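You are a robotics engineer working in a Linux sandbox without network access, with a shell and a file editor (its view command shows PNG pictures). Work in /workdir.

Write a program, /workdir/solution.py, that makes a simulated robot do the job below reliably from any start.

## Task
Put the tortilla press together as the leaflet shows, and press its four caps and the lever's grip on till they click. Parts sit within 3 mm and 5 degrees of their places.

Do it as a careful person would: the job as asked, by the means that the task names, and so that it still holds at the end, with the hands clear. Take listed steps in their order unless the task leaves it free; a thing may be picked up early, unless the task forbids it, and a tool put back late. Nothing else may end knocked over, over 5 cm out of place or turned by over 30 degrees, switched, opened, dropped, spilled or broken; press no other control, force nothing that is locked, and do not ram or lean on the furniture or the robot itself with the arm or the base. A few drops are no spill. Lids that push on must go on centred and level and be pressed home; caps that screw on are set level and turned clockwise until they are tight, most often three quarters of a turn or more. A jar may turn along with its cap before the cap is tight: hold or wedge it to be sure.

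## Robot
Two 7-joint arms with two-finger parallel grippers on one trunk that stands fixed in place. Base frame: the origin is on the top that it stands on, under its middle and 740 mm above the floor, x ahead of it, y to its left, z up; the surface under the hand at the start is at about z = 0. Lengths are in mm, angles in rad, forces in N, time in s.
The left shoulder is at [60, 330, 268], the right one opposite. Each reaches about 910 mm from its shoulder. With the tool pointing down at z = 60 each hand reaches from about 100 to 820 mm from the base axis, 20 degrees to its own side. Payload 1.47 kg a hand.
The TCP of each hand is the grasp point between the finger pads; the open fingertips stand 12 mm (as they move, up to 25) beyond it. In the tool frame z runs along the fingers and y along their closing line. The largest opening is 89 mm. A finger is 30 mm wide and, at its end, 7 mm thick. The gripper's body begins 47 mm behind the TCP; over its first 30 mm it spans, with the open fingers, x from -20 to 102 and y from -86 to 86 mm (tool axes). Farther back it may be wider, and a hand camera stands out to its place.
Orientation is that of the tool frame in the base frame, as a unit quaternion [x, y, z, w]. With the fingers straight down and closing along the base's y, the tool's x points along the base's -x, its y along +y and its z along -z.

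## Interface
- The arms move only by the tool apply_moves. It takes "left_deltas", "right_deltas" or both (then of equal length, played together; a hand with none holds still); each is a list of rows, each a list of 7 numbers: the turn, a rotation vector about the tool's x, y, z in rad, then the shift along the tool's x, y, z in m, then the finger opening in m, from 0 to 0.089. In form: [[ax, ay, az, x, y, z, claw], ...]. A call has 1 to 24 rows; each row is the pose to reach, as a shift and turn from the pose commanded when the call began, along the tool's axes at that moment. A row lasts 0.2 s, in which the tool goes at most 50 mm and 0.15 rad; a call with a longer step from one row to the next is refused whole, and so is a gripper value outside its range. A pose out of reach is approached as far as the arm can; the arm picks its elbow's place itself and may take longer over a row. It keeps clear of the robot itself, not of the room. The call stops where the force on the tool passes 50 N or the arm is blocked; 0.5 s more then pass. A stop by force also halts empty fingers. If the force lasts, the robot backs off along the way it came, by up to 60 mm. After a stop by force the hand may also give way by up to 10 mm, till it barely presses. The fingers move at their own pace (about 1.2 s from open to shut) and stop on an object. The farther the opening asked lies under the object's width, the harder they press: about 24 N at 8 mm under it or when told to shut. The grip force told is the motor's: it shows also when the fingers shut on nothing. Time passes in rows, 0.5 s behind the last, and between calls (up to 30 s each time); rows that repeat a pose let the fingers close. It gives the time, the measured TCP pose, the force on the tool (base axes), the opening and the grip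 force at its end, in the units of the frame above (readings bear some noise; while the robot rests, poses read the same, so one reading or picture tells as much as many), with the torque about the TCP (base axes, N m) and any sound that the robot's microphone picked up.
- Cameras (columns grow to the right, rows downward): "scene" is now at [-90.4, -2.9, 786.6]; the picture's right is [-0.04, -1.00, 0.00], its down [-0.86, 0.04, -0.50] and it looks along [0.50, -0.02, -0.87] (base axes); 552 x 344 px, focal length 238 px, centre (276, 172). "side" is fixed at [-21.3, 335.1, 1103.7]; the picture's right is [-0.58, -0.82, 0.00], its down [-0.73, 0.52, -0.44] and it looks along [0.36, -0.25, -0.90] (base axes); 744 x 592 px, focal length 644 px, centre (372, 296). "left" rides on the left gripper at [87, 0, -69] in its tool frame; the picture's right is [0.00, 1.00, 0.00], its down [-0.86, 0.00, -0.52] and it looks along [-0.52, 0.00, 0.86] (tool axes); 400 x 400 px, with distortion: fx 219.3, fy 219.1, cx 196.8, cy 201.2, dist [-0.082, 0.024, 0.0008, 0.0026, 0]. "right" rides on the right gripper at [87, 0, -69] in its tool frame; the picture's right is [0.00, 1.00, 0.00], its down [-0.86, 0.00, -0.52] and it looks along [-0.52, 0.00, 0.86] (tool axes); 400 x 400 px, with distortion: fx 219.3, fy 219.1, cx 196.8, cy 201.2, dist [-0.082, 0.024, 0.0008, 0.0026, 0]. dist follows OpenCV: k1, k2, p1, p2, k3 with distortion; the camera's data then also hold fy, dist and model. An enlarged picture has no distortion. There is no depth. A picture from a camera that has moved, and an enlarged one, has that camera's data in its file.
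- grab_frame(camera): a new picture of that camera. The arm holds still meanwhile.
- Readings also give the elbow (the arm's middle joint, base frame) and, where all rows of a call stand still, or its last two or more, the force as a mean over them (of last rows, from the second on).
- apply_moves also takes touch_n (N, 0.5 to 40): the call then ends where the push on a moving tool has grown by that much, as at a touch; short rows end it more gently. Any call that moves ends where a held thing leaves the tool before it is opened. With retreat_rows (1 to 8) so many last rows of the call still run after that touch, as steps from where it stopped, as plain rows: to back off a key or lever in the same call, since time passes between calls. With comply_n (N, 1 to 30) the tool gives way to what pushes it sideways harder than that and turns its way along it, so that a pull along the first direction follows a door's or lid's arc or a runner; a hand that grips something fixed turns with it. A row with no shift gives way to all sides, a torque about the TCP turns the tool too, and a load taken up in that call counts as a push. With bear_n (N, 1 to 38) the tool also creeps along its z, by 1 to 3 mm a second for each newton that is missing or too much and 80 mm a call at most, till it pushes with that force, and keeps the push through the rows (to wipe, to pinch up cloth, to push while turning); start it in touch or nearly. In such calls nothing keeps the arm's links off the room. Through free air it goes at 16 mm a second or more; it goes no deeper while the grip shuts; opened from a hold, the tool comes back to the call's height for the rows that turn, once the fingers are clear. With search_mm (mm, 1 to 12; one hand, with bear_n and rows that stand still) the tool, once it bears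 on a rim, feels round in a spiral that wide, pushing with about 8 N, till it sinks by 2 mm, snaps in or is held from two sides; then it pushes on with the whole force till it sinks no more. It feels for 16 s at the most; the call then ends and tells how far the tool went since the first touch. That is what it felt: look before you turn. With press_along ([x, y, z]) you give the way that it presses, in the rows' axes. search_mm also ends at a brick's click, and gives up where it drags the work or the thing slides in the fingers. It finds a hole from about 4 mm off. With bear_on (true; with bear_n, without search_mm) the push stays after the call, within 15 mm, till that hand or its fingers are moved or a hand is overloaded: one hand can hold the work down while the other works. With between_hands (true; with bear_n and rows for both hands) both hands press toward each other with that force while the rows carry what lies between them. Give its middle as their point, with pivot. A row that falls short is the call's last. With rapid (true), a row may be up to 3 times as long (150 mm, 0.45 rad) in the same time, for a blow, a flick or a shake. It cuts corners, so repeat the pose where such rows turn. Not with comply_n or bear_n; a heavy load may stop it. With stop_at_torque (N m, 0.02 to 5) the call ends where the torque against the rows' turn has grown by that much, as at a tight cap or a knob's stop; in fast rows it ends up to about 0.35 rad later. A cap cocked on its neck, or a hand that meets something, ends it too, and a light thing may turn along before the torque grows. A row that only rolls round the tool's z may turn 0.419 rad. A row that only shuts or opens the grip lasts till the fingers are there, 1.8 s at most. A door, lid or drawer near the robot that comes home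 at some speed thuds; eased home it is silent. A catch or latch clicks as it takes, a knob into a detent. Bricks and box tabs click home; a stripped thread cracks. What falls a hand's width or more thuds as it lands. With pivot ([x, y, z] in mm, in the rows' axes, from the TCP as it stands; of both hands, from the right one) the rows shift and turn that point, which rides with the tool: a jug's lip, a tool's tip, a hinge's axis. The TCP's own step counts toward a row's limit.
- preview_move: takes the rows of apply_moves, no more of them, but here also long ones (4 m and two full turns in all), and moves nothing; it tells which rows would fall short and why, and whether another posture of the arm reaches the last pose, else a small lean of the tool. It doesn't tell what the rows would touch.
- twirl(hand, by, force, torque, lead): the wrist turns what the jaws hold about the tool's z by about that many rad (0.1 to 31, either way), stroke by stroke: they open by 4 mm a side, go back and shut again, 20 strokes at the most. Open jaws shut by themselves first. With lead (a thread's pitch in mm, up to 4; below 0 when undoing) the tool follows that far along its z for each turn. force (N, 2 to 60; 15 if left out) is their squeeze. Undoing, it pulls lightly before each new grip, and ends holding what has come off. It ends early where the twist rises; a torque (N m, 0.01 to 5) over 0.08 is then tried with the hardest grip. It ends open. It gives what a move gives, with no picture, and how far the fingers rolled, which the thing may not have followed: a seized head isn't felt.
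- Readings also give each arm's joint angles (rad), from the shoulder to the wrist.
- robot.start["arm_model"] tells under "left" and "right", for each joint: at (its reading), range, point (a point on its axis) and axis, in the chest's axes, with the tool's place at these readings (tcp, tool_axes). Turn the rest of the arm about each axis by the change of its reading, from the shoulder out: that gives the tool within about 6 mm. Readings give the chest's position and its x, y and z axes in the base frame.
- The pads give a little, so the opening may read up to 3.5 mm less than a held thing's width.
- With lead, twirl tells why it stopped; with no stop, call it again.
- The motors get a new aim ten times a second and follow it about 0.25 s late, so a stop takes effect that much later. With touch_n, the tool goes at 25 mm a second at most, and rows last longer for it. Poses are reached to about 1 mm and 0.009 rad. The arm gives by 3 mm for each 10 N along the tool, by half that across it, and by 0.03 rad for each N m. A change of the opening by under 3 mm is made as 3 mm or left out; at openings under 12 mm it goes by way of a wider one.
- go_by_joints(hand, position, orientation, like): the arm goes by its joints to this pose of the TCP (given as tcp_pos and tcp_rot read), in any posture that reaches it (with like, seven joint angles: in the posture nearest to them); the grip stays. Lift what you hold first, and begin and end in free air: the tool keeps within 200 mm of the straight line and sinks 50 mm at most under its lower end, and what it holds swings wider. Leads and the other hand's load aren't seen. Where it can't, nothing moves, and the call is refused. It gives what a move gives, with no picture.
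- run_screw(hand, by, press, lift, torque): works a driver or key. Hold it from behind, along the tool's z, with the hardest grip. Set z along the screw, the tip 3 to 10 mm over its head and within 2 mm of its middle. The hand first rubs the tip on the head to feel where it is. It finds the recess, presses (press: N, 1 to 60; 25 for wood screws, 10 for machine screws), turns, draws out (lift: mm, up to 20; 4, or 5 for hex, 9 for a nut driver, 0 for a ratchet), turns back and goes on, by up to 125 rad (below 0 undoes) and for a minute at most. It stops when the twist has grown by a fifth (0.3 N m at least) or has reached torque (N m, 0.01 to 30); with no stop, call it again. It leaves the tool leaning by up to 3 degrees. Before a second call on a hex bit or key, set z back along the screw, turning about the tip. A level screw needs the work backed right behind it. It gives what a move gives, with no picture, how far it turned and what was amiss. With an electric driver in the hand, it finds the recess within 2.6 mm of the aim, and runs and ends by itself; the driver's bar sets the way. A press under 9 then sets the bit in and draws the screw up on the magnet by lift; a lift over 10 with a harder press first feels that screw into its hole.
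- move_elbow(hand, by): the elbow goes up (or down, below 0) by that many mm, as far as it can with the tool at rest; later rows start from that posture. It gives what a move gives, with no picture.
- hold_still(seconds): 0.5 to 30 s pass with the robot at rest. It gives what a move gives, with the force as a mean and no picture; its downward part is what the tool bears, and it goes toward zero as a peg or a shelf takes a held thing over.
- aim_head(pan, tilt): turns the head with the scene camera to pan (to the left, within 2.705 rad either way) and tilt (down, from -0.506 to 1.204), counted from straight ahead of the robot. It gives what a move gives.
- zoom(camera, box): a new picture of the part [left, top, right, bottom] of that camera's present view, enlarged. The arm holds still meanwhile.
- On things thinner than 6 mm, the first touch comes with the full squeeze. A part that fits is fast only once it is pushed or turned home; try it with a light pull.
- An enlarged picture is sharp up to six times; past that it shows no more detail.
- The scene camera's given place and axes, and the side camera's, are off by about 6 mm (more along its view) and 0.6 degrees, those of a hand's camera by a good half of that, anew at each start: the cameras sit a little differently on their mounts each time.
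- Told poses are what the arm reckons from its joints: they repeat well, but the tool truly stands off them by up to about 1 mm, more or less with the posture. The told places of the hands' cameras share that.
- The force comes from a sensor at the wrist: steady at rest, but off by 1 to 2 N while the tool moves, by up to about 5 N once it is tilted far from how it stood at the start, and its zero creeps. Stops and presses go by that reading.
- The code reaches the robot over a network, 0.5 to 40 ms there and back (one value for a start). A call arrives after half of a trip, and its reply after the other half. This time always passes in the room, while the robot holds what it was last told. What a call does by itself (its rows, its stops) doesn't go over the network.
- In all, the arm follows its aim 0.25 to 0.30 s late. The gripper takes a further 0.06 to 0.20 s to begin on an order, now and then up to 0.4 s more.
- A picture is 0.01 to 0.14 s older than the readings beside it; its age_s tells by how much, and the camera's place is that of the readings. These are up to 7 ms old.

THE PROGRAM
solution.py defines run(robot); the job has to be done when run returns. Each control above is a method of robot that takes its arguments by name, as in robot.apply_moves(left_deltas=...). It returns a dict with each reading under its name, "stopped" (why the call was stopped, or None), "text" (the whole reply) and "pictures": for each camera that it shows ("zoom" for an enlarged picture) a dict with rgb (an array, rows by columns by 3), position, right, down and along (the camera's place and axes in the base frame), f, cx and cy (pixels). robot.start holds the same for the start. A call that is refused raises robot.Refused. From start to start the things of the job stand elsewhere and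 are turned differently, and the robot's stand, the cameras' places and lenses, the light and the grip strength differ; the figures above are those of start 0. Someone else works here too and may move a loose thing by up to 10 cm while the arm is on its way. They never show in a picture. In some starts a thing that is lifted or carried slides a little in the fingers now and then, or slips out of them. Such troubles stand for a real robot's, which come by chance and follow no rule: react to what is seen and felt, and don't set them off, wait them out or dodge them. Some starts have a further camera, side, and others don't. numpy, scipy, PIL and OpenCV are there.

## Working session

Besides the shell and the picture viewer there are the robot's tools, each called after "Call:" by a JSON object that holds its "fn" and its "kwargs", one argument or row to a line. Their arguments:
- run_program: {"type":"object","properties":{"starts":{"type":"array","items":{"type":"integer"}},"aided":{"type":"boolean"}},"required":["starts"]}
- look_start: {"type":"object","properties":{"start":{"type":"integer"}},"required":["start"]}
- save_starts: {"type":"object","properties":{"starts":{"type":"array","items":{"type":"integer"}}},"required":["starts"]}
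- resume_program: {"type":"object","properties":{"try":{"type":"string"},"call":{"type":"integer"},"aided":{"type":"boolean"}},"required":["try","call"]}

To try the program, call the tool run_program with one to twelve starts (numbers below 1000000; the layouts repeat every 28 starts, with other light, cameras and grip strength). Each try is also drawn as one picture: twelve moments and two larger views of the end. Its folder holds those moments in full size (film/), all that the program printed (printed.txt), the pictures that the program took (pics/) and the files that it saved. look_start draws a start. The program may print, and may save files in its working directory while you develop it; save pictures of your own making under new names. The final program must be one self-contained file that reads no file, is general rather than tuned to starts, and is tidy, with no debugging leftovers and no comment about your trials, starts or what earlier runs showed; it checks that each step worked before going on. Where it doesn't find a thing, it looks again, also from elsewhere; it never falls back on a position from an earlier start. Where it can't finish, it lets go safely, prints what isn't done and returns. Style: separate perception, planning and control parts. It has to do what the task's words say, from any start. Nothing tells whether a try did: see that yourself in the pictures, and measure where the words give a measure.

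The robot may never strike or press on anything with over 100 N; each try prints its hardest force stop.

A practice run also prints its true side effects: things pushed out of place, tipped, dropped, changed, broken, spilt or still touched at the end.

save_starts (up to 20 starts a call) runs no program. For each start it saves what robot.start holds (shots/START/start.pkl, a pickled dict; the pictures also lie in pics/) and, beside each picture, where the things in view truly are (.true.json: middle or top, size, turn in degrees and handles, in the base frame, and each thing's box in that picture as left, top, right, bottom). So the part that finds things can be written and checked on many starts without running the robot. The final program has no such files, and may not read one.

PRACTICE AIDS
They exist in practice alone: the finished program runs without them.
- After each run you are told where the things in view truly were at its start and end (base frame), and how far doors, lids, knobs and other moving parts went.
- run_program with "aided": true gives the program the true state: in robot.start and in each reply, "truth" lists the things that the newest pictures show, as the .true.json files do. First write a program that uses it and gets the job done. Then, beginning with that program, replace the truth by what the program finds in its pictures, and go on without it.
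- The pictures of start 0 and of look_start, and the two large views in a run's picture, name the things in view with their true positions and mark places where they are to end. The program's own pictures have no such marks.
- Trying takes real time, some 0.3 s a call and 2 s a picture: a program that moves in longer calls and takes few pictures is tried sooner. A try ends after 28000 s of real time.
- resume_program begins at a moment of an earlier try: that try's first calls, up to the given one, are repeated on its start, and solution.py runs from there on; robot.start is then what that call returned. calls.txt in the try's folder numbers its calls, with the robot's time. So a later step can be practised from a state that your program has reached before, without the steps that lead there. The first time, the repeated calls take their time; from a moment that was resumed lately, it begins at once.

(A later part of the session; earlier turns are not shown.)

```bash
cd /workdir; cat src/2_perception.py
```

```text
# ======================================================================================
# Perception: laying the shapes over the edges in pictures
# ======================================================================================

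DIRECTIONS = 12     # edge directions told apart in a coarse search
CHANCE = 0.4        # share of an outline that meets some edge anywhere


class View:
    """An enlarged picture, its camera's pose, and the robot's own parts that stand before it."""

    def __init__(self, picture, frame=None, screens=()):
        axes = np.column_stack([picture[name] for name in ("right", "down", "along")])
        self.pose = pose(picture["position"], rot(rotvec(axes))) if frame is None else frame
        self.rgb, self.screens = np.asarray(picture["rgb"], np.float32), list(screens)
        self.focal, self.middle = picture["f"], np.array([picture["cx"], picture["cy"]]) - 0.5
        self.size, self.slopes = np.array(self.rgb.shape[1::-1]), slopes(self.rgb, 1.0)

    @property
    def eye(self):
        return self.pose[:3, 3]

    def moved(self, twist):
        """The same picture, with its camera shifted and turned along its own axes."""
        view = copy.copy(self)
        view.pose = self.pose @ pose(twist[:3], rot(twist[3:]))
        return view

    def depth(self, points):
        return (points - self.eye) @ self.pose[:3, 2]

    def project(self, points):
        own = carry(inverse(self.pose), points)
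        return self.focal * own[..., :2] / np.maximum(own[..., 2:], 1) + self.middle

    def shows(self, points, border=3):
        pixels = self.project(points)
        return ((pixels > border) & (pixels < self.size - 1 - border)).all(-1)

    def on_level(self, pixels, height):
        """The points at this height that the pixels show."""
        flat = (np.asarray(pixels) - self.middle) / self.focal
        rays = np.concatenate([flat, np.ones_like(flat[..., :1])], -1) @ self.pose[:3, :3].T
        return self.eye + rays * (height - self.eye[2]) / rays[..., 2:]


def sample(image, pixels):
    pixels = np.asarray(pixels, np.float32)
    return cv2.remap(image, pixels[..., 0], pixels[..., 1], cv2.INTER_LINEAR, borderMode=cv2.BORDER_REPLICATE)


def slopes(rgb, blur):
    """Each colour's slope along the rows and down the columns, in units of the picture's grain."""
    smooth = cv2.GaussianBlur(rgb, (0, 0), blur)
    light = np.sqrt(cv2.GaussianBlur(rgb.mean(2), (0, 0), 6)[..., None] + 15)
    grey = smooth.mean(2, keepdims=True)
    tinted = grey + 2 * (smooth - grey)
    both = np.array([cv2.Sobel(tinted, -1, *order) / light for order in ((1, 0), (0, 1))])
    return both / max(np.median(np.sqrt((both ** 2).sum((0, 3)))), 0.25)


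def edge_strength(by_column, by_row, cosine, sine):
    """How much steeper the picture is across a direction than along it."""
    return norm(by_column * cosine + by_row * sine, axis=-1) - norm(by_row * cosine - by_column * sine, axis=-1)


def belief(strength):
    square = np.maximum(strength, 0) ** 2
    return square / (square + 4)


class Outline:
    """The points of a thing's edges that a view should show, and the edges' normals in the picture."""

    def __init__(self, thing, view, others=()):
        self.view, self.step = view, float(np.clip(thing.shape.radius / 20, 1.0, 3.0))
        eye, solids = carry(inverse(thing.pose), view.eye), thing.shape.solids
        edges = [(np.full(len(points), index), points, directions) for index, solid in enumerate(solids)
                 for points, directions in solid.edges(eye, self.step)]
        owner, own, directions = (np.concatenate(column) for column in zip(*edges))
        points = carry(thing.pose, own)
        seen = view.shows(points)
        for index, solid in enumerate(solids):
            seen &= (owner == index) | ~blocked(solid, eye, own, -0.2)
        for screen, margin in [(other, -0.5) for other in others] + [(own_part, 1.5) for own_part in view.screens]:
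            seen[seen] = ~screen.hides(view.eye, points[seen], margin)
        self.points, self.pixels = points[seen], view.project(points[seen])
        self.across = unit(np.cross(self.points - view.eye, directions[seen] @ thing.pose[:3, :3].T) + 1e-9)
        normals = self.across @ view.pose[:3, :2]
        self.normals = unit(normals)
        self.mm_per_pixel = view.depth(self.points) / view.focal * norm(normals, axis=1)

    def find_edges(self, reach):
        """For each point, how many mm off the best edge within reach lies, and the belief in it."""
        if not len(self.points):
            return np.zeros(0), np.zeros(0)
        count = int(np.ceil(reach / np.median(self.mm_per_pixel))) + 1
        ticks = np.arange(-count, count + 1)
        lines = self.pixels[:, None] + ticks[:, None] * self.normals[:, None]
        along = 1.5 * self.normals[:, None, ::-1] * [1, -1]
        by_column, by_row = (sum(sample(slope, lines + side * along) for side in (-1, 0, 1)) / 3
                             for slope in self.view.slopes)
        strength = edge_strength(by_column, by_row, *self.normals.T[:, :, None, None])
        before, here, after = strength[:, :-2], strength[:, 1:-1], strength[:, 2:]
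        peaks = np.where((here >= before) & (here > after), np.maximum(here, 0), 0)
        best = np.argmax(np.sqrt(peaks) * np.exp(-(ticks[1:-1] / count) ** 2), axis=1)
        before, here, after, peak = (column[np.arange(len(best)), best] for column in (before, here, after, peaks))
        fraction = np.clip((after - before) / np.maximum(2 * (2 * here - before - after), 1e-6), -0.5, 0.5)
        return (ticks[1:-1][best] + fraction) * self.mm_per_pixel, belief(peak)


def twist_between(start, end, pivot):
    """The shift of the pivot (a point of the frames) and the turn that lead from start to end."""
    return np.r_[carry(end, pivot) - carry(start, pivot), rotvec(end[:3, :3] @ start[:3, :3].T)]


def twisted(frame, twist, pivot):
    return shifted(turned(frame, twist[3:], carry(frame, pivot)), twist[:3])


def leeway(shifts, turns, axes=np.eye(3)):
    """The covariance of a pose that may be off by these mm along and degrees about the axes."""
    both = np.kron(np.eye(2), axes)
    return both @ np.diag(np.r_[np.broadcast_to(shifts, 3), rad(np.broadcast_to(turns, 3))] ** 2) @ both.T


FREE = leeway(10, 20)
FIXED = leeway(0.001, 0.001)
POSTURE_LEEWAY = leeway(0.3, 0.06)
MOUNT_LEEWAY = leeway((3, 3, 5), 0.5)
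FINE = (2.5, 1.5, 1.0, 0.7, 0.7)

Fit = collections.namedtuple("Fit", "thing views share score offsets")


def edge_equations(outline, reach, pivot):
    """The outline's misses, their weights, and how they change with a twist of the thing and of the camera."""
    misses, beliefs = outline.find_edges(reach)
    own, across = carry(inverse(outline.view.pose), outline.points), outline.across @ outline.view.pose[:3, :3]
    by_thing = np.c_[outline.across, np.cross(outline.points - pivot, outline.across)]
    return misses, beliefs ** 2 * outline.step, by_thing, -np.c_[across, np.cross(own, across)]


def robust_step(misses, weights, slope, scale, prior, off):
    """The change that best explains the misses, leaving out those far over the scale."""
    step = np.zeros(len(off))
    for width in scale * np.array([2, 1.5, 1, 1, 1, 1]):
        weighted = slope.T * weights / (1 + ((misses - slope @ step) / width) ** 2) ** 2
        step = np.linalg.solve(weighted @ slope + prior, weighted @ misses - prior @ off)
    return step


def fit(guess, views, unsure=FREE, others=(), reaches=FINE, each_view=POSTURE_LEEWAY, all_views=FIXED):
    """Moves the guess till its outline lies on the edges in the views. The cameras give a little too:
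    each by itself, as the arm's reckoning errs, and all alike, as their mount does."""
    count, pivot = len(views), guess.shape.centre
    cameras = np.kron(np.eye(count), each_view) + np.kron(np.ones((count, count)), all_views)
    prior = np.linalg.inv(block_diag(unsure, cameras))
    thing, moved, offsets = guess, views, np.zeros((count, 6))
    for reach in reaches:
        misses, weights, by_thing, by_camera = zip(*[
            edge_equations(Outline(thing, view, others), reach, thing.centre) for view in moved])
        step = robust_step(np.concatenate(misses), np.concatenate(weights),
                           np.c_[np.vstack(by_thing), block_diag(*by_camera)], 0.4 * reach, prior,
                           np.r_[twist_between(guess.pose, thing.pose, pivot), offsets.ravel()])
        thing = thing.at(twisted(thing.pose, step[:6], pivot))
        offsets = offsets + step[6:].reshape(count, 6)
        moved = [view.moved(offset) for view, offset in zip(views, offsets)]
    return Fit(thing, moved, *agreement(thing, moved, others), offsets)


def agreement(thing, views, others=(), within=0.5):
    """The share of the thing's outline that lies on edges, and by how many mm that beats chance."""
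    found = length = 0.0
    for view in views:
        outline = Outline(thing, view, others)
        misses, beliefs = outline.find_edges(1.5 * within)
        found += outline.step * (beliefs * np.exp(-(misses / within) ** 4)).sum()
        length += outline.step * len(beliefs)
    return found / max(length, 20), found - CHANCE * length


def edge_maps(view, shrink, pad):
    """For each direction, the belief in an edge at or beside each pixel of the shrunk picture."""
    small = cv2.resize(view.rgb, None, fx=1 / shrink, fy=1 / shrink, interpolation=cv2.INTER_AREA)
    by_column, by_row = slopes(small, 0.6)
    maps = [belief(edge_strength(by_column, by_row, np.cos(turn), np.sin(turn)) / 1.5)
            for turn in circle(DIRECTIONS) / 2]
    maps = [0.3 * own + 0.7 * cv2.dilate(own, np.ones((3, 3))) - CHANCE for own in maps]
    return np.pad(np.array(maps, np.float32), ((0, 0), (pad, pad), (pad, pad)))


def match(guesses, views, shifts, grain, others=()):
    """Tries each guess at each of the shifts, with pixels `grain` mm wide.
    Gives the guesses, each at its best shift, and the best of them first."""
    centre, scores = guesses[0].centre, np.zeros((len(guesses), len(shifts)))
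    for view in views:
        shrink = max(1.0, grain * view.focal / view.depth(centre))
        moves = np.round((view.project(centre + shifts) - view.project(centre)) / shrink).astype(int)
        maps = edge_maps(view, shrink, pad := np.abs(moves).max() + 1)
        moves, move_of_shift = np.unique(moves[:, 1] * maps.shape[2] + moves[:, 0], return_inverse=True)
        for index, guess in enumerate(guesses):
            outline = Outline(guess, view, others)
            columns, rows = ((outline.pixels + 0.5) / shrink).astype(int).T + pad
            turns = np.round(np.arctan2(*outline.normals.T[::-1]) / np.pi * DIRECTIONS).astype(int) % DIRECTIONS
            places = np.ravel_multi_index((turns, rows, columns), maps.shape)
            scores[index] += maps.ravel()[places[:, None] + moves].sum(0)[move_of_shift]
    return [guesses[index].at(shifted(guesses[index].pose, shifts[scores[index].argmax()]))
            for index in np.argsort(-scores.max(1))]


def grid(*reaches, step):
    """Shifts along x, y and z, up to the reaches either way."""
    ticks = [np.arange(-round(reach / step), round(reach / step) + 1) * step for reach in reaches]
    return np.stack(np.meshgrid(*ticks), -1).reshape(-1, 3).astype(float)


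@functools.lru_cache(maxsize=None)
def orientations(kind):
    """The ways a part of this kind may lie, closely enough spaced to start a fit from."""
    if kind in ROUND:
        return [rot(heading(turn) * tilt) for tilt in rad(np.arange(0, 181, 15))
                for turn in circle(max(1, int(round(24 * np.sin(tilt)))))]
    leans = [(0, 0), (0, 12), (0, -12), (25, 0), (-25, 0), (45, 0)] if kind == "block" else [(0, 0)]
    yaws = circle(90)[:45] if kind == "block" else circle(120)
    return [rot(Z * yaw) @ rot(Y * rad(pitch)) @ rot(X * rad(roll)) for yaw in yaws for roll, pitch in leans]


def track(guess, views, unsure, others, shifts, **cameras):
    """The best fit of a thing that is turned about as guessed, but may be off by any of the shifts."""
    starts = [guess, *match([guess], views, shifts, 0.8, others)]
    return max((fit(start, views, unsure, others, **cameras) for start in starts), key=lambda found: found.score)


def recognise(guess, views, others, reach=(16, 16, 12)):
    """The best fit of a part that lies any way round, with its middle near that of the guess."""
    centre, grain = guess.shape.centre, max(1.0, guess.shape.radius / 45)
    guesses = [guess.at(pose(guess.centre - turn @ centre, turn)) for turn in orientations(guess.kind)]
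    unlike, along = [], 2 if guess.kind in ROUND else 0
    for option in match(guesses, views, grid(*reach, step=grain), grain, others)[:40]:
        if len(unlike) < 7 and all(angle(option.pose[:3, along], other.pose[:3, along]) > 0.3 for other in unlike):
            unlike.append(option)
    reaches = (*np.geomspace(2 * grain, 1.5, 2 + int(grain)), *FINE[2:])
    best = max((fit(option, views, FREE, others, reaches) for option in unlike), key=lambda found: found.score)
    return track(best.thing, views, FREE, others, grid(5, 5, 3, step=0.8))
```

```bash
cd /workdir; cat src/3_planning.py
```

```text
# ======================================================================================
# Planning: postures, clearance, viewpoints, grasps and routes
# ======================================================================================

SIDES = ("left", "right")
WIDE_OPEN = 89.0
CAMERA_PLACE = np.array([87.0, 0.0, -70.0])
WALL_RIGHT, WALL_AHEAD = 620.0, 345.0       # from the board's middle to the window sills
MAST = Thing("mast", np.eye(4), Shape(rod(50, 0, 135), Box((-100, 75), (-25, 25), (50, 135)),
                                      Box((-110, 25), (-25, 25), (135, 700)), Box((-160, 0), (-80, 80), (700, 870))))

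# The right arm, stretched upward, from its shoulder: joints below the link, its two ends, its radius.
LINKS = [(0, (0, 0, -240), (0, 0, -110), 58), (1, (0, 0, -110), (0, 0, 0), 50), (1, (0, 0, 0), (0, 30, 0), 52),
         (2, (0, 30, 0), (0, 85, 0), 50), (2, (0, 85, 0), (0, 70, 110), 42), (2, (0, 60, 115), (0, 0, 135), 46),
         (2, (0, 0, 135), (0, 0, 200), 46), (3, (0, 0, 200), (52, 0, 293), 46), (3, (52, 10, 293), (52, -30, 293), 46),
         (4, (52, -30, 293), (52, -85, 293), 46), (4, (52, -85, 293), (-10, -60, 390), 40),
         (4, (-10, -60, 390), (-25, 0, 420), 42), (4, (-25, 0, 420), (-25, 0, 480), 42),
         (5, (-25, 0, 480), (-25, 60, 560), 38), (5, (-25, 60, 560), (-25, 65, 635), 36),
         (6, (-25, 40, 635), (-25, -10, 635), 42), (6, (-25, 0, 635), (-101, 0, 635), 44),
         (6, (-101, 0, 625), (-101, 0, 700), 44)]

# Where the pads bear on a part: its width, the place along its x, and the range along its z.
PADS = {"pin": (16.0, 0, 13, 26), "cap": (31.0, 0, 0, 12.4), "grip": (32.0, 0, 8, 32),
        "block": (21.6, 0, -10, 10), "leaf": (31.6, -13, 6, 18), "lever": (21.6, -113, 1, 13)}


class Kinematics:
    """One arm's joints, worked out from the model that the robot tells."""

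    def __init__(self, start, side):
        model = start["arm_model"][side]
        chest = pose(start["chest position"], rot(rotvec(np.transpose(start["chest axes"]))))
        self.ranges = np.array(model["range"])
        self.points, self.axes = carry(chest, model["point"]), unit(np.array(model["axis"]) @ chest[:3, :3].T)
        self.tip = chest @ pose(model["tcp"], rot(rotvec(np.transpose(model["tool_axes"]))))
        self.tip, self.points, self.axes = self.forward(-np.array(model["at"]))
        self.sense = np.sign(self.axes[0, 2])
        balls = [(link, self.points[0] + place * [1, self.sense, 1], radius)
                 for link, a, b, radius in LINKS for place in np.linspace(a, b, 4)]
        self.links, self.centres, self.radii = (np.array(column) for column in zip(*balls))

    def frames(self, joints):
        frames = [np.eye(4)]
        for point, axis, joint in zip(self.points, self.axes, joints):
            turn = rot(axis * joint)
            frames.append(frames[-1] @ pose(point - turn @ point, turn))
        return np.array(frames)

    def forward(self, joints):
        """The tool's pose, a point on each joint's axis, and the axes."""
        frames = self.frames(joints)
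        turn = functools.partial(np.einsum, "nij,nj->ni", frames[:7, :3, :3])
        return frames[7] @ self.tip, turn(self.points) + frames[:7, :3, 3], turn(self.axes)

    def balls(self, joints):
        frames = self.frames(joints)[self.links]
        return np.einsum("nij,nj->ni", frames[:, :3, :3], self.centres) + frames[:, :3, 3]

    def solve(self, tool):
        """Joints that reach the pose with the elbow upright and well off their limits, or None."""
        toward = tool[:3, 3] - 250 * tool[:3, 2] - self.points[0]
        joints = np.array([self.sense * np.arctan2(toward[1], toward[0]), 0, 0, 2.1, 0, 1, 0])
        joints[6] = self.sense * rotvec(self.forward(joints)[0][:3, :3].T @ tool[:3, :3])[2]
        for _ in range(40):
            now, points, axes = self.forward(joints)
            error = twist_between(now, tool, ORIGIN) / [300, 300, 300, 1, 1, 1]
            if norm(error) < 1e-3:
                joints[6] = (joints[6] + np.pi) % (2 * np.pi) - np.pi
                room = np.minimum(joints - self.ranges[:, 0], self.ranges[:, 1] - joints)
                return joints if (room > [0.3, 0.1, 0, 0.08, 0.9, 0.1, 0.2]).all() and joints[3] > 0.55 else None
            slope = np.r_[np.cross(axes, now[:3, 3] - points).T / 300, axes.T] * [1, 1, 0, 1, 1, 1, 1]
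            step = slope.T @ np.linalg.solve(slope @ slope.T + 1e-3 * np.eye(6), error)
            joints = joints + step * min(1, 0.4 / np.abs(step).max())
        return None


def awkwardness(joints):
    """A cost for a stretched or folded arm, and for a wrist that is twisted or nearly straight."""
    excess = [1.3 - joints[3], joints[3] - 2.8, abs(joints[4]) - 1.0, 0.5 - joints[5], 1.5 * (abs(joints[6]) - 2.1)]
    return 3 * float(np.square(np.maximum(excess, 0)).sum())


def crowding(gaps, least, ample):
    """A cost that is nothing from the ample gap on, and endless under the least."""
    gaps = np.atleast_1d(gaps)
    return np.inf if gaps.min() < least else float((np.maximum((ample - gaps) / (ample - least), 0) ** 2).sum())


def gap_between(a, b):
    gap = b.distance(a.surface).min()
    return min(gap, a.distance(b.surface).min()) if gap < 25 else gap


class Bench:
    """What is known of the things on the bench."""

    def __init__(self):
        self.base = self.board = None
        self.fixed, self.loose = [], []
        self.fitted = {}        # by step: the part, with its pose on the base

    def on_base(self, part):
        return part.at(self.base.pose @ part.pose)

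    def press(self):
        return [self.base] + [self.on_base(part) for part in self.fitted.values()] if self.base else []

    def things(self, without=None):
        things = self.press() + self.fixed + self.loose + [self.board]
        return [thing for thing in things if thing and thing is not without]

    def walls(self):
        """Planes, as a normal toward the robot and an offset."""
        if not self.board:
            return np.array([[0, 0, -1, -2000.0]])
        x, y, _ = self.board.pose[:3, 3]
        return np.array([[0, 1, 0, y - WALL_RIGHT], [-1, 0, 0, -x - WALL_AHEAD]])


class Clearance:
    """Rates poses of one arm by how near they come to the bench, the things on it and the robot itself."""

    def __init__(self, bench, arm, other, without=None):
        self.model, self.things, self.walls = arm.model, bench.things(without), bench.walls()
        self.robot = [MAST, Thing("hand", other.tool), fingers(other.tool, other.opening)]
        self.centres, self.radii = other.model.balls(other.joints), other.model.radii

    def gaps(self, mover, balls):
        """The mover's gaps to the bench top and the things, and those to the walls and the robot."""
        points, low = mover.surface, self.model.links <= 2
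        centres, radii = np.r_[self.centres, balls[low]], np.r_[self.radii, self.model.radii[low]]
        near = [points[:, 2].min()] + [gap_between(mover, thing) for thing in self.things]
        far = [(points @ self.walls[:, :3].T - self.walls[:, 3]).min(), (mover.distance(centres, 100) - radii).min()]
        return np.array(near), np.array(far + [gap_between(mover, thing) for thing in self.robot])

    def of_links(self, balls):
        moving = self.model.links > 2
        balls, radii = balls[moving], self.model.radii[moving]
        gaps = [(thing.distance(balls, 100) - radii).min() for thing in self.things + self.robot]
        gaps += [(balls[:, 2] - radii).min(), ((balls @ self.walls[:, :3].T - self.walls[:, 3]).min(1) - radii).min()]
        apart = (norm(balls[:, None] - self.centres, axis=2) - radii[:, None] - self.radii).min()
        return crowding(gaps, 8, 35) + crowding(apart, 20, 60)

    def of_hand(self, tool, balls, opening, spare=0.0, held=None):
        movers = [(Thing("hand", tool), 5, 20), (fingers(tool, opening), 1, 4)]
        cost = 0.0
        for mover, least, ample in movers + ([(held.at(tool @ held.pose), 1, 4)] if held else []):
            near, far = self.gaps(mover, balls)
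            cost += crowding(near - spare, least, ample) + crowding(far, 10, 35)
            if cost == np.inf:
                break
        return cost

    def of_posture(self, tool, opening, spare=0.0, held=None):
        """The cost of standing at the tool's pose."""
        joints = self.model.solve(tool)
        if joints is None:
            return np.inf
        balls = self.model.balls(joints)
        cost = awkwardness(joints) + self.of_links(balls)
        return cost + self.of_hand(tool, balls, opening, spare, held) if cost < np.inf else cost

    def of_approach(self, tool, opening, outward):
        """The cost of working at the tool's pose, coming and going along the outward direction."""
        cost = 0.0
        for distance in (0, 20, 55):
            cost = max(cost, self.of_posture(shifted(tool, distance * outward), opening))
            if cost == np.inf:
                break
        return cost

    def allows_sweep(self, start, end, opening, spare, held):
        """Whether the arm may go straight from one set of joints to the other."""
        for joints in np.linspace(start, end, 2 + int(np.abs(end - start) @ [14, 14, 8, 10, 6, 6, 4])):
            balls = self.model.balls(joints)
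            if self.of_links(balls) + self.of_hand(self.model.forward(joints)[0], balls, opening, spare, held) == np.inf:
                return False
        return True


def raised(tool, height):
    return shifted(tool, Z * max(0.0, height - tool[2, 3]))


def plan_route(clearance, arm, goal, held=None):
    """Where to rise to, and the pose over the goal (with its joints) to swing to from there; or None."""
    for spare, height in itertools.product((12, 4), (0, 90, 120, 150, 180, 220, 270, 340)):
        start, end = raised(arm.tool, height), raised(goal, height)
        first = arm.joints if height <= arm.tool[2, 3] else arm.model.solve(start)
        last = arm.model.solve(end)
        if first is None or last is None or not clearance.allows_sweep(first, last, arm.opening, spare, held):
            continue
        if all(clearance.of_posture(between(low, high, share), arm.opening) < np.inf
               for low, high in ((arm.tool, start), (goal, end)) if high[2, 3] > low[2, 3] + 20
               for share in (0.3, 0.65)):
            return start, end, last
    return None


def park_pose(side):
    """High over the arm's own side, out of the head's view and the other arm's way."""
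    sign = 1 if side == "left" else -1
    return pose([300, 330 * sign, 520], pointing_down(-sign * np.pi / 2))


Viewpoint = collections.namedtuple("Viewpoint", "cost tool ray")


def plan_viewpoints(clearance, thing, distance, elevations=(66, 48)):
    """Tool poses from which the hand's camera sees the thing, the best first."""
    options = []
    for azimuth, elevation, farther in itertools.product(circle(12), rad(elevations), (0, 80)):
        ray = heading(azimuth) * np.cos(elevation) - Z * np.sin(elevation)
        eye, turn = thing.centre - (distance + farther) * ray, pointing_down(azimuth, elevation - rad(69))
        tool = pose(eye - turn @ CAMERA_PLACE, turn)
        cost = clearance.of_posture(tool, WIDE_OPEN, 12)
        if cost < np.inf:
            points = thing.surface[::5]
            hidden = np.any([other.hides(eye, points, -1) for other in clearance.things + [MAST]], axis=0).mean()
            options.append(Viewpoint(cost + 12 * hidden + farther / 60 + abs(elevation - rad(64)), tool, ray))
    return sorted(options, key=lambda option: option.cost)


def next_viewpoint(options, rays, tool, wanted=None):
    """The best viewpoint that differs from the rays taken so far, lies near the tool, and looks as wanted."""
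    def cost(option):
        alike = sum(8 * max(0.0, 0.6 - angle(option.ray, ray)) for ray in rays)
        unwanted = 0 if wanted is None else 6 * angle(option.ray, wanted)
        return option.cost + alike + unwanted + 0.3 * norm(rotvec(option.tool[:3, :3] @ tool[:3, :3].T))
    return min(options, key=cost)


class Grasps:
    """The ways to hold one kind of part: tool poses in the part's frame, closing along its y."""

    def __init__(self, kind):
        self.width, place, low, high = PADS[kind]
        line = np.array([place, 0, 0]) + spread(low, high, 0.5)[:, None] * Z
        tip, rows, most = fingertip(self.width), [], 75 if kind in ROUND else 30
        turns = itertools.product((0,) if kind in ROUND else (0, 180), range(-most, most + 1, 15))
        for family, ((yaw, pitch), aside) in enumerate(itertools.product(turns, range(-12, 13, 3))):
            turn = pointing_down(rad(yaw), rad(pitch))
            for depth in np.arange(-6, 14, 0.5):
                tool = pose(line.mean(0) + turn @ [aside, 0, depth - tip], turn)
                x, _, z = carry(inverse(tool), line).T
                borne = 0.5 * ((np.abs(x) < 13.5) & (z < tip - 1.5)).sum()
                if 4.5 <= borne <= 18:
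                    rows.append((tool, family, 0.4 * max(0, 9 - borne) - 0.03 * borne + abs(aside) / 5))
        self.tools, self.families, self.costs = (np.array(column) for column in zip(*rows))
        solids = [*SHAPES["hand"].solids, *finger_shape(int(self.width)).solids]
        corners = np.array([corner for solid in solids for corner in itertools.product(*zip(solid.low, solid.high))])
        self.corners = np.array([carry(tool, corners) for tool in self.tools])

    def rate(self, frame, floor):
        """Each grasp's cost for leaning when the part has this pose; endless if the hand dips under the floor."""
        lowest = (self.corners @ frame[2, :3]).min(1) + frame[2, 3]
        lean = np.arccos(np.clip(-self.tools[:, :3, 2] @ frame[2, :3], -1, 1))
        return np.where((lowest > floor + 1.8) & (lean < rad(68)), lean + 3 * lean ** 2, np.inf)


grasps_of = functools.lru_cache(maxsize=None)(Grasps)


def same_looking(part):
    """The poses at which the part would lie just as it does."""
    if part.kind in ROUND:
        lean = np.arctan2(part.axis[1], part.axis[0]) if abs(part.axis[2]) < 0.995 else 0.0
        frame = pose(part.pose[:3, 3], rot(swing(Z, part.axis)) @ rot(Z * lean))
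        return [frame @ level(ORIGIN, turn) for turn in circle(16)]
    return [part.pose @ pose(ORIGIN, rot(X * turn)) for turn in circle(4 if part.kind == "block" else 1)]


# Poses that the part may be left at, all alike but for place and yaw, and the height the hand must stay over.
Goal = collections.namedtuple("Goal", "poses floor")
Transfer = collections.namedtuple("Transfer", "cost side pick place opening part")


def plan_transfer(clearances, part, goals, barred=(), most_lean=np.inf):
    """The best way to take the part to one of the goals with one of the arms, or None."""
    grasps, options = grasps_of(part.kind), []
    for (number, goal), frame in itertools.product(enumerate(goals), same_looking(part)):
        at_goal = grasps.rate(goal.poses[0], goal.floor)
        costs = grasps.costs + grasps.rate(frame, part.surface[:, 2].min()) + 1.5 * at_goal
        order = np.argsort(costs)
        order = order[np.isfinite(costs[order]) & (at_goal[order] < most_lean + 3 * most_lean ** 2)]
        for index in order[np.unique(grasps.families[order], return_index=True)[1]]:
            options.append((costs[index], index, number, frame))

    @functools.lru_cache(maxsize=None)
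    def best_place(side, index, number):
        tools = [frame @ grasps.tools[index] for frame in goals[number].poses]
        return min(((clearances[side].of_approach(tool, grasps.width + 6, unit(Z - tool[:3, 2])), tool)
                    for tool in tools if not is_barred(barred, side, tool)),
                   key=lambda option: option[0], default=(np.inf, None))

    best = None
    for cost, index, number, frame in sorted(options, key=lambda option: option[0])[:400]:
        if best and cost > best.cost - 1.5:
            break
        pick = frame @ grasps.tools[index]
        for (side, clearance), (spare, extra) in itertools.product(clearances.items(), ((16, 0), (7, 1))):
            total = cost + extra
            if (best and total >= best.cost) or is_barred(barred, side, pick):
                continue
            total += clearance.of_approach(pick, grasps.width + spare, -pick[:3, 2])
            if total < (best.cost if best else np.inf):
                place_cost, place = best_place(side, index, number)
                if total + place_cost < (best.cost if best else np.inf):
                    best = Transfer(total + place_cost, side, pick, place, grasps.width + spare, part.at(frame))
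    return best


def is_barred(barred, side, tool):
    """Whether the arm has failed at a pose like this one before."""
    return any(side == other and norm(twist_between(failed, tool, ORIGIN) / [20, 20, 20, 0.3, 0.3, 0.3]) < 1
               for other, failed in barred)


def free_spots(bench, part, count=3):
    """Flat places near the part, with nothing about them, to put it down on."""
    board = bench.board
    points = carry(board.pose, grid(210, 270, 0, step=30))
    inside = -Box((-160, 160), (-300, 300), (-500, 500)).distance(carry(inverse(board.pose), points))
    points[:, 2] = np.where(inside > 0, BOARD_TOP, 0)
    others = [thing for thing in bench.things(part) + [MAST] if thing is not board]
    room = np.min([thing.distance(points + 5 * Z, 100) for thing in others], axis=0) - part.shape.radius
    usable = (np.abs(inside) > part.shape.radius + 8) & (room > 12) & (points[:, 0] > 150) & (points[:, 0] < 480)
    costs = norm(points - part.centre, axis=1) / 10 - np.minimum(room, 70)
    return points[usable][np.argsort(costs[usable])][:count]


def resting_goal(part, turn, spots):
    """The part turned this way, standing on any of the spots at any yaw."""
    offset = turn @ part.shape.centre * [1, 1, 0] + Z * (part.shape.surface @ turn[2]).min()
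    spots = [spot for spot in spots if spot[2] == spots[0][2]]
    return Goal([level(spot, yaw) @ pose(-offset, turn) for spot in spots for yaw in circle(8)], spots[0][2])
```

```bash
cd /workdir; cat src/4_control.py src/5_job.py; cat dev/build.py dev/common.py dev/hooks.py
```

```text
# ======================================================================================
# Control: the robot's calls
# ======================================================================================

CAMERA_LEAN = rad(31.16)
HAND_FOCAL, HAND_MIDDLE, HAND_PIXELS, HAND_BARREL = 219.3, np.array([196.8, 201.2]), 400, -0.075


class Setback(Exception):
    """Something did not go as planned; the step may be tried again."""


class Link:
    """Calls the robot and keeps its latest readings."""

    def __init__(self, robot):
        self.robot, self.readings, self.clicks = robot, dict(robot.start), 0

    def __call__(self, control, **arguments):
        try:
            reply = getattr(self.robot, control)(**arguments)
        except self.robot.Refused as refusal:
            raise Setback(f"{control} was refused: {refusal}") from refusal
        self.readings.update(reply)
        self.clicks += "click" in str(reply.get("sound", ""))
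        return reply


class Arm:
    """One arm with its gripper and camera."""

    def __init__(self, link, side):
        self.link, self.side, self.model = link, side, Kinematics(link.readings, side)
        self.claw, self.calibrated = WIDE_OPEN, False
        self.mount = pose(CAMERA_PLACE, rot(-Y * CAMERA_LEAN) @ rot(Z * np.pi / 2))

    def reading(self, name):
        return np.array(self.link.readings[f"{self.side}_{name}"], float)

    @property
    def tool(self):
        return pose(self.reading("tcp_pos"), Rotation.from_quat(self.reading("tcp_rot")).as_matrix())

    @property
    def joints(self):
        return self.reading("joint angles")

    @property
    def opening(self):
        return float(np.clip(self.reading("grip_width"), 0, WIDE_OPEN))

    def rows(self, target, step, rests=0):
        change = inverse(self.tool) @ target
        turn, shift = rotvec(change[:3, :3]), change[:3, 3]
        count = int(np.clip(np.ceil(max(norm(shift) / step, norm(turn) / 0.12)), 1, 24 - rests))
        shares = np.minimum(np.arange(1, count + rests + 1) / count, 1)
        return {f"{self.side}_deltas": [[*map(float, np.r_[share * turn, share * shift / 1000]), self.claw / 1000]
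                                        for share in shares]}

    def reaches(self, target):
        """Whether the arm can go straight to the target from here."""
        return "fall short" not in self.link("preview_move", **self.rows(target, 30))["text"]

    def move(self, target, step=30, rests=0, **options):
        """Goes straight to the target, by at most `step` mm a row; tells why it was stopped, if it was."""
        return self.link("apply_moves", **self.rows(target, step, rests), **options).get("stopped")

    def glide(self, target, step=30):
        """Goes straight through free air."""
        for _ in range(2):
            stopped = self.move(target, step)
            if stopped:
                break
            if norm(self.tool[:3, 3] - target[:3, 3]) < 4:
                return
        raise Setback(f"the {self.side} arm did not get through ({stopped or 'out of reach'})")

    def settle(self, target):
        """Corrects the pose till it is within a third of a millimetre of the target."""
        for _ in range(3):
            if self.move(target, 10, rests=1):
                raise Setback(f"the {self.side} hand met something")
            if norm(twist_between(self.tool, target, ORIGIN) / [0.35, 0.35, 0.5, 0.004, 0.004, 0.004]) < 1:
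                break

    def sweep(self, target, joints):
        quaternion = Rotation.from_matrix(target[:3, :3]).as_quat()
        reply = self.link("go_by_joints", hand=self.side, position=target[:3, 3].tolist(),
                          orientation=quaternion.tolist(), like=joints.tolist())
        if reply.get("stopped"):
            raise Setback(f"the {self.side} arm was stopped on its way ({reply['stopped']})")

    def grip(self, opening):
        self.claw = float(np.clip(opening, 0, WIDE_OPEN))
        self.move(self.tool)

    def look(self, points):
        """An enlarged picture of the points from where the hand is."""
        self.link("hold_still", seconds=0.5)
        tool = self.tool
        own = carry(inverse(tool @ self.mount), points)
        flat = own[:, :2] / np.maximum(own[:, 2:], 20)
        pixels = HAND_MIDDLE + HAND_FOCAL * flat * (1 + HAND_BARREL * np.minimum((flat ** 2).sum(1, keepdims=True), 1))
        low, high = np.clip([pixels.min(0), pixels.max(0)], 0, HAND_PIXELS)
        half = int(np.clip((high - low).max() / 2, 34, HAND_PIXELS / 2 - 1))
        middle = np.clip((low + high) / 2, half, HAND_PIXELS - half).astype(int)
        reply = self.link("zoom", camera=self.side, box=np.r_[middle - half, middle + half].tolist())
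        return View(reply["pictures"]["zoom"], tool @ self.mount, [fingers(tool, self.opening)])
# ======================================================================================
# The job
# ======================================================================================

# anchor: the step whose part carries the seat (else the base does); seat: the part's place on the anchor;
# entry: the height over the seat at which the part begins to go in; drop: the height at which it is let go;
# floor: the height on the anchor that the fingers stay over; push: the most force to press it home with.
Step = collections.namedtuple("Step", "name kind anchor seat entry drop floor push")
CAP_DEPTH = 11.0
STEPS = [
    Step("thickness pin", "pin", None, PIN_HOLE - 13 * Z, 13, 9.5, 42, 20),
    Step("leaf", "leaf", None, 44 * Z, 22, 0, 50, 0),
    *[Step(f"cap {number} on the short posts", "cap", None, top - CAP_DEPTH * Z, CAP_DEPTH, 0, 56, 38)
      for number, top in enumerate(SHORT_POSTS, 1)],
    Step("wear block", "block", "leaf", 17 * Z, 12, 0, 18, 0),
    Step("lever", "lever", None, np.array([110.0, 0, 72]), 23, 0, 72, 0),
    *[Step(f"cap {number} on the tall posts", "cap", None, top - CAP_DEPTH * Z, CAP_DEPTH, 0, 88, 38)
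      for number, top in enumerate(TALL_POSTS, 1)],
    Step("grip", "grip", "lever", LEVER_PEG, 18, 0, 20, 38),
]
ATTEMPTS = 5
ON_BENCH = leeway((5, 5, 0.3), (0.15, 0.15, 2))


def note(*words):
    pass


class Job:
    """Puts the press together, one step after the other."""

    def __init__(self, robot):
        self.link, self.bench, self.barred = Link(robot), Bench(), []
        self.arms = {side: Arm(self.link, side) for side in SIDES}

    # ---- getting about ----

    def other(self, arm):
        return self.arms[SIDES[arm.side == SIDES[0]]]

    def clearance(self, arm, without=None):
        """The arm's clearance, with the other arm parked."""
        other = self.other(arm)
        tool = park_pose(other.side)
        parked = types.SimpleNamespace(model=other.model, tool=tool, joints=other.model.solve(tool), opening=WIDE_OPEN)
        return Clearance(self.bench, arm, parked, without)

    def park(self, arm):
        if norm(arm.tool[:3, 3] - park_pose(arm.side)[:3, 3]) > 20:
            self.follow(arm, Clearance(self.bench, arm, self.other(arm)), park_pose(arm.side))

    def travel(self, arm, goal, held=None):
        self.park(self.other(arm))
        self.follow(arm, self.clearance(arm), goal, held)

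    def follow(self, arm, clearance, goal, held=None):
        route = plan_route(clearance, arm, goal, held)
        if route is None:
            raise Setback(f"there is no free way for the {arm.side} arm")
        start, end, joints = route
        if start[2, 3] > arm.tool[2, 3] + 1:
            arm.glide(start)
        arm.sweep(end, joints)
        if end[2, 3] > goal[2, 3] + 1:
            self.make_sure_of(arm, goal)
            arm.glide(goal)

    def make_sure_of(self, arm, target):
        if not arm.reaches(target):
            raise Setback(f"the {arm.side} arm cannot reach the place")

    # ---- looking ----

    def views_of(self, arm, thing, count, margin, taken=(), wanted=None, elevations=(66, 48)):
        """Pictures of the thing from several sides."""
        distance = 140 + 1.1 * thing.shape.radius
        options = plan_viewpoints(self.clearance(arm, thing), thing, distance, elevations)
        views, rays = [], [unit(thing.centre - view.eye) for view in taken]
        while len(views) < count:
            if not options:
                raise Setback(f"the {arm.side} camera cannot get at the {thing.kind}")
            option = next_viewpoint(options, rays, arm.tool, wanted)
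            options = [other for other in options if other is not option]
            try:
                self.travel(arm, option.tool)
            except Setback as setback:
                note("viewpoint", setback)
                continue
            views.append(arm.look(about(thing.surface, margin)))
            rays.append(option.ray)
        return views

    def calibrate(self, arm):
        """Finds how the arm's camera sits on its mount, and the base's pose, from pictures of the base."""
        base = self.bench.base
        views = self.views_of(arm, base, 4, 10, elevations=(72,))
        views += self.views_of(arm, base, 2, 10, views, elevations=(46,))
        start = match([base.at(turned(base.pose, Z * turn, base.centre)) for turn in rad(np.arange(-6, 7, 2))],
                      views, grid(18, 18, 0, step=3), 3.0)[0]
        found = fit(start, views, leeway((10, 10, 0.6), (0.5, 0.5, 5)), self.bench.loose,
                    (10, 8, 6, 4, 3, 2, *FINE), all_views=MOUNT_LEEWAY)
        offset = found.offsets.mean(0)
        note("calibrate", found, offset)
        if found.share < 0.35:
            raise Setback("the base is not where it seemed to be")
        arm.mount, arm.calibrated = arm.mount @ pose(offset[:3], rot(offset[3:])), True
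        self.bench.base = found.thing

    def examine(self, arm, guess):
        """The pose of a loose part, from close by."""
        others = self.bench.things(guess)
        views = self.views_of(arm, guess, 2, 22)
        found = recognise(guess, views, others)
        note("examine", found)
        if guess.kind in ("cap", "grip") and abs(found.thing.axis[2]) < 0.6:
            for end in (1, -1):
                wanted = unit(end * found.thing.axis * [1, 1, 0] - Z)
                views += self.views_of(arm, guess, 1, 22, wanted=wanted)
            found = recognise(found.thing, views, others, (4, 4, 4))
            note("examine ends", found)
        self.bench.loose.remove(guess)
        if found.share < 0.4:
            raise Setback(f"the {guess.kind} is not where it seemed to be")
        self.bench.loose.append(found.thing)
        return found.thing

    def anchor(self, step):
        return self.bench.on_base(self.bench.fitted[step.anchor]) if step.anchor else self.bench.base

    def seat(self, step):
        return self.anchor(step).pose @ pose(step.seat)

    def hold_of(self, arm, held, view):
        """Where the held part really sits in the hand."""
        tool = arm.tool
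        unsure = leeway((3, 0.3, 2), (0.7, 5, 0.7), tool[:3, :3])
        found = track(held.at(tool @ held.pose), [view], unsure, self.bench.things(),
                      grid(6, 0, 6, step=0.8) @ tool[:3, :3].T, each_view=FIXED)
        result = held.at(inverse(tool) @ found.thing.pose)
        note("hold", found, twist_between(held.pose, result.pose, held.shape.centre))
        return result

    # ---- handling ----

    def pick(self, arm, transfer, part):
        """Takes the part and lifts it; gives it with its pose in the hand."""
        arm.grip(transfer.opening)
        grasp = inverse(transfer.part.pose) @ transfer.pick
        back = -transfer.pick[:3, 2]
        self.travel(arm, shifted(transfer.pick, 55 * back))
        found = track(transfer.part, [arm.look(about(part.surface, 12))], leeway((1, 1, 0.2), 0.3),
                      self.bench.things(part), grid(8, 8, 0, step=0.8))
        note("before pick", found, found.thing.centre - part.centre)
        if found.share < 0.3 or norm(found.thing.centre - part.centre) > 2.5:
            raise Setback(f"the {part.kind} has moved")
        target = found.thing.pose @ grasp
        self.make_sure_of(arm, target)
        arm.glide(shifted(target, 34 * back))
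        arm.settle(shifted(target, 32 * back))
        if arm.move(target, 6, touch_n=6):
            arm.move(shifted(arm.tool, 30 * back))
            raise Setback(f"the fingers met something on their way to the {part.kind}")
        arm.settle(target)
        width = PADS[part.kind][0]
        arm.grip(width - 10)
        held = part.at(inverse(arm.tool) @ found.thing.pose)
        held = held.at(shifted(held.pose, -Y * held.centre[1]))
        self.bench.loose.remove(part)
        self.feel(arm, held)
        arm.glide(shifted(arm.tool, 35 * Z), 12)
        self.feel(arm, held)
        return held

    def feel(self, arm, held):
        if not -4.5 < arm.opening - PADS[held.kind][0] < 2:
            raise Setback(f"the {held.kind} is not between the fingers")

    def let_go(self, arm, held):
        arm.grip(PADS[held.kind][0] + 6)
        arm.glide(shifted(arm.tool, 40 * unit(Z - arm.tool[:3, 2])), 12)

    def lined_up(self, arm, held, seat):
        """The tool pose, nearest to the present one, that puts the held part on the seat."""
        now = arm.tool @ held.pose
        if held.kind in ROUND:
            options = [pose(seat[:3, 3], rot(swing(now[:3, 2], seat[:3, 2])) @ now[:3, :3])]
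        else:
            options = [seat, seat @ level(ORIGIN, np.pi)]
        return min(options, key=lambda frame: angle(frame[:3, 0], now[:3, 0])) @ inverse(held.pose)

    def insert(self, arm, step, held, place):
        self.travel(arm, shifted(place, (step.entry - step.drop + 14) * Z), held)
        self.feel(arm, held)
        anchor, seat = self.anchor(step), self.seat(step)
        part = held.at(arm.tool @ held.pose)
        view = arm.look(about(np.r_[part.surface, part.at(seat).surface], 35))
        held = self.hold_of(arm, held, view)
        others = self.bench.press() + [held.at(arm.tool @ held.pose)]
        found = track(anchor, [view], leeway((2, 2, 0.1), (0.05, 0.05, 0.3)), others, grid(5, 5, 0, step=0.8),
                      each_view=FIXED)
        note("anchor", found, found.thing.centre - anchor.centre)
        if found.share < 0.25:
            raise Setback("the press is not where it was")
        seat = found.thing.pose @ pose(step.seat)
        target, up = self.lined_up(arm, held, seat), seat[:3, 2]
        self.make_sure_of(arm, shifted(target, step.drop * up))
        arm.settle(shifted(target, (step.entry + 3) * up))
        stopped = arm.move(shifted(target, (step.drop or -2) * up), 2, touch_n=6)
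        height = (arm.tool[:3, 3] - target[:3, 3]) @ up
        note("inserted", stopped, height, arm.reading("force"))
        self.let_go(arm, held)
        self.bench.fitted[step.name] = held.at(inverse(self.bench.base.pose) @ seat)

    def press(self, arm, step):
        seat = self.seat(step)
        up, top = seat[:3, 2], carry(seat, Z * SHAPES[step.kind].high[2])
        target = pose(top + fingertip(0) * up, rot(swing(arm.tool[:3, 2], -up)) @ arm.tool[:3, :3])
        arm.grip(0)
        arm.settle(shifted(target, (step.entry + 2) * up))
        stopped = arm.move(shifted(target, -3 * up), 2, touch_n=3)
        note("touch", stopped, (arm.tool[:3, 3] - target[:3, 3]) @ up, arm.reading("force"))
        for force in (10, 20, 30, 38):
            if force <= step.push:
                arm.move(arm.tool, rests=7, bear_n=force)
                note("press", force, (arm.tool[:3, 3] - target[:3, 3]) @ up, arm.reading("force"), self.link.clicks)
        arm.glide(shifted(target, 35 * up), 8)

    def confirm(self, arm, step):
        arm.grip(WIDE_OPEN)
        expected = self.bench.on_base(self.bench.fitted.pop(step.name))
        others = self.bench.things()
        self.bench.loose.append(expected)
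        views = self.views_of(arm, expected, 2, 40)
        self.bench.loose.remove(expected)
        found = track(expected, views, leeway(4, 3), others, grid(4, 4, 8, step=0.8))
        base = fit(self.bench.base, views, ON_BENCH, others[1:] + [found.thing])
        note("confirm", found, twist_between(expected.pose, found.thing.pose, ORIGIN), base,
             found.thing.at(inverse(base.thing.pose) @ found.thing.pose))
        self.bench.fitted[step.name] = found.thing.at(inverse(self.bench.base.pose) @ found.thing.pose)

    def goal_of(self, step, part):
        seat = shifted(self.seat(step), step.drop * Z)
        turns = circle(12 if part.kind in ROUND else 2 if part.kind == "block" else 1)
        return Goal([seat @ level(ORIGIN, turn) for turn in turns], self.anchor(step).pose[2, 3] + step.floor)

    def plan(self, part, goals, sides, **limits):
        return plan_transfer({side: self.clearance(self.arms[side], part) for side in sides}, part, goals,
                             self.barred, **limits)

    def attempt(self, step):
        guesses = [thing for thing in self.bench.loose if thing.kind == step.kind]
        guess = min(guesses, key=lambda thing: norm(thing.centre - self.seat(step)[:3, 3]))
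        transfer = self.plan(guess, [self.goal_of(step, guess)], SIDES)
        arm = self.arms[transfer.side]
        if not arm.calibrated:
            self.calibrate(arm)
        arm.grip(WIDE_OPEN)
        part = self.examine(arm, guess)
        transfer = self.plan(part, [self.goal_of(step, part)], [arm.side])
        note("plan", transfer)
        held = self.pick(arm, transfer, part)
        self.insert(arm, step, held, transfer.place)
        if step.push:
            self.press(arm, step)
        self.confirm(arm, step)

    def do(self):
        for arm in self.arms.values():
            self.park(arm)
        self.survey()
        for step in STEPS:
            note("STEP", step.name)
            self.attempt(step)
        for arm in self.arms.values():
            self.park(arm)


def about(points, margin):
    """The points, and others that lie the margin away from them."""
    return (points[::3, None] + margin * np.r_[np.eye(3), -np.eye(3)][[0, 1, 3, 4]]).reshape(-1, 3)


def run(robot):
    Job(robot).do()
import glob,sys
src='\n\n\n'.join(open(f).read().strip('\n') for f in sorted(glob.glob('/workdir/src/[0-9]*.py')))+'\n'
a=sys.argv[1:]
if a and a[0]=='final':
    import re,ast
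    tree=ast.parse(src); drop=set()
    for n in ast.walk(tree):
        if isinstance(n,ast.Expr) and isinstance(n.value,ast.Call) and getattr(n.value.func,'id','')=='note': drop|=set(range(n.lineno,n.end_lineno+1))
        if isinstance(n,ast.FunctionDef) and n.name=='note': drop|=set(range(n.lineno,n.end_lineno+3))
    src=''.join(l for i,l in enumerate(src.splitlines(True),1) if i not in drop)
else:
    src+='\nAIDED_SURVEY=%s; VERBOSE=%s; SAVE=%s\n'%('aided' in a,'verbose' in a,'nosave' not in a)+open('/workdir/dev/common.py').read()+open('/workdir/dev/hooks.py').read()
    for f in a:
        if f.endswith('.py'): src+='\n'+open(f).read()
compile(src,'solution.py','exec')
open('/workdir/solution.py','w').write(src); print(len(src.splitlines()),'lines')
KIND={'press base':'base','thickness pin':'pin','press leaf':'leaf','wear block':'block','press lever':'lever','post cap':'cap','lever grip':'grip','press board':'board','leaflet':'leaflet'}
def from_truth(t):
    k=KIND[t['name']]; c=np.array(t['centre'],float); yaw=rad(t['yaw']); sh=SHAPES[k]
    if k=='leaflet':
        return Thing(k,pose([c[0]-96,c[1],0],rot(Y*LEAFLET_LEAN)))
    if k=='board': return Thing(k,level(c*[1,1,0],yaw+np.pi/2))
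    R=rot(Z*yaw); m=sh.centre.copy()
    if k=='base': m[2]=49
    return Thing(k,pose(c-R@m,R))
def tell(t):
    R=t.pose[:3,:3]; return '%s c%s yaw %.1f tilt %.1f@%.0f'%(t.kind,t.centre.round(1),np.degrees(np.arctan2(R[1,0],R[0,0])),np.degrees(angle(R[:,2],Z)),np.degrees(np.arctan2(R[1,2],R[0,2])))
def draw(view,things,others=(),gamma=.7,scale=1):
    im=(255*(view.rgb[:,:,::-1]/255)**gamma).astype('u1'); im=np.ascontiguousarray(cv2.resize(im,None,fx=scale,fy=scale,interpolation=cv2.INTER_AREA if scale<1 else cv2.INTER_CUBIC))
    for t in things:
        o=Outline(t,view,[x for x in others if x is not t]); m,b=o.find_edges(.9)
        for (u,v),g in zip((o.pixels+.5)*scale,b*np.exp(-(m/.6)**4)): cv2.circle(im,(int(u),int(v)),0,(0,255,0) if g>.5 else (255,0,255),-1)
    return im
# ---------------- development hooks ----------------
import pickle, time, traceback
np.set_printoptions(precision=1, suppress=True, linewidth=200)
DEV = dict(n=0, job=None)
def _fmt(w):
    if isinstance(w, Fit): return '[%s sh %.2f sc %.0f]' % (tell(w.thing), w.share, w.score)
    if isinstance(w, Thing): return tell(w)
    if isinstance(w, Transfer): return 'cost %.1f %s pick %s lean %.0f place %s lean %.0f open %.0f' % (w.cost, w.side, w.pick[:3,3], np.degrees(angle(w.pick[:3,2],-Z)), w.place[:3,3], np.degrees(angle(w.place[:3,2],-Z)), w.opening)
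    if isinstance(w, np.ndarray) and w.shape == (6,): return '%s%s' % (w[:3], np.degrees(w[3:]))
    if isinstance(w, float): return '%.2f' % w
    if isinstance(w, str) and 'as much as was asked' in w: return 'TOUCH'
    return str(w)[:110]
LOG = open('log.txt', 'w', buffering=1)
def note(*words):
    j = DEV['job']; line = 't%.0f c%d v%d ' % (j.link.readings['t'], DEV.get('calls', 0), DEV['n']) + ' '.join(_fmt(w) for w in words)
    LOG.write(line + '\n')
    if VERBOSE: print(line)
    for w in words:
        if isinstance(w, Fit) and SAVE:
            DEV['k'] = DEV.get('k', 0) + 1
            im = np.hstack([draw(v, [w.thing], scale=400 / v.rgb.shape[0]) for v in w.views[:4]])
            cv2.imwrite('fit%03d_v%d_%s.jpg' % (DEV['k'], DEV['n'], words[0].replace(' ', '_')), im)
_call = Link.__call__
def _logged(self, control, **a):
    r = _call(self, control, **a); DEV['calls'] = DEV.get('calls', 0) + 1
    extra = {k: v for k, v in r.items() if 'sound' in k or 'heard' in k}
    if r.get('stopped') and 'as much as was asked' not in r['stopped'] or extra: note('  !', control, r.get('stopped'), extra)
    if control == 'preview_move' and 'every row' not in r['text']: LOG.write(r['text'][:400] + '\n')
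    if 'truth' in r and r['truth']: DEV['truth'] = r['truth']
    CALLS.write('%d %s %s\n' % (DEV['calls'], control, ' | '.join(r['text'].split('\n'))[:1500]))
    if control == 'zoom': DEV['pic'] = r['pictures']['zoom']
    return r
CALLS = open('replies.txt', 'w', buffering=1)
Link.__call__ = _logged
_look = Arm.look
def _saving(self, points):
    v = _look(self, points); DEV['n'] += 1
    if SAVE: pickle.dump(dict(pic=DEV['pic'], pose=v.pose, tool=self.tool, opening=self.opening, side=self.side, truth=DEV.get('truth')), open('v%03d.pkl' % DEV['n'], 'wb'))
    return v
Arm.look = _saving
def _aided_survey(self):
    b = self.bench; rs = np.random.RandomState(0)
    seen = {}
    for t in self.link.robot.start['truth']: seen[(t['name'], tuple(t['centre']))] = t
    things = [from_truth(t) for t in seen.values()]
    b.loose = []
    for t in things:
        if t.kind == 'board': b.board = t
        elif t.kind == 'leaflet': b.fixed.append(t)
        elif t.kind == 'base': b.base = t.at(shifted(t.pose, [4, -5, 0]))
        else: b.loose.append(t.at(shifted(t.pose, rs.uniform(-5, 5, 3) * [1, 1, 0])))
def run(robot):
    job = DEV['job'] = Job(robot)
    if AIDED_SURVEY: Job.survey = _aided_survey
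    try: main(job)
    except Exception: print(traceback.format_exc()[-400:]); LOG.write(traceback.format_exc())
def main(job): job.do()
```

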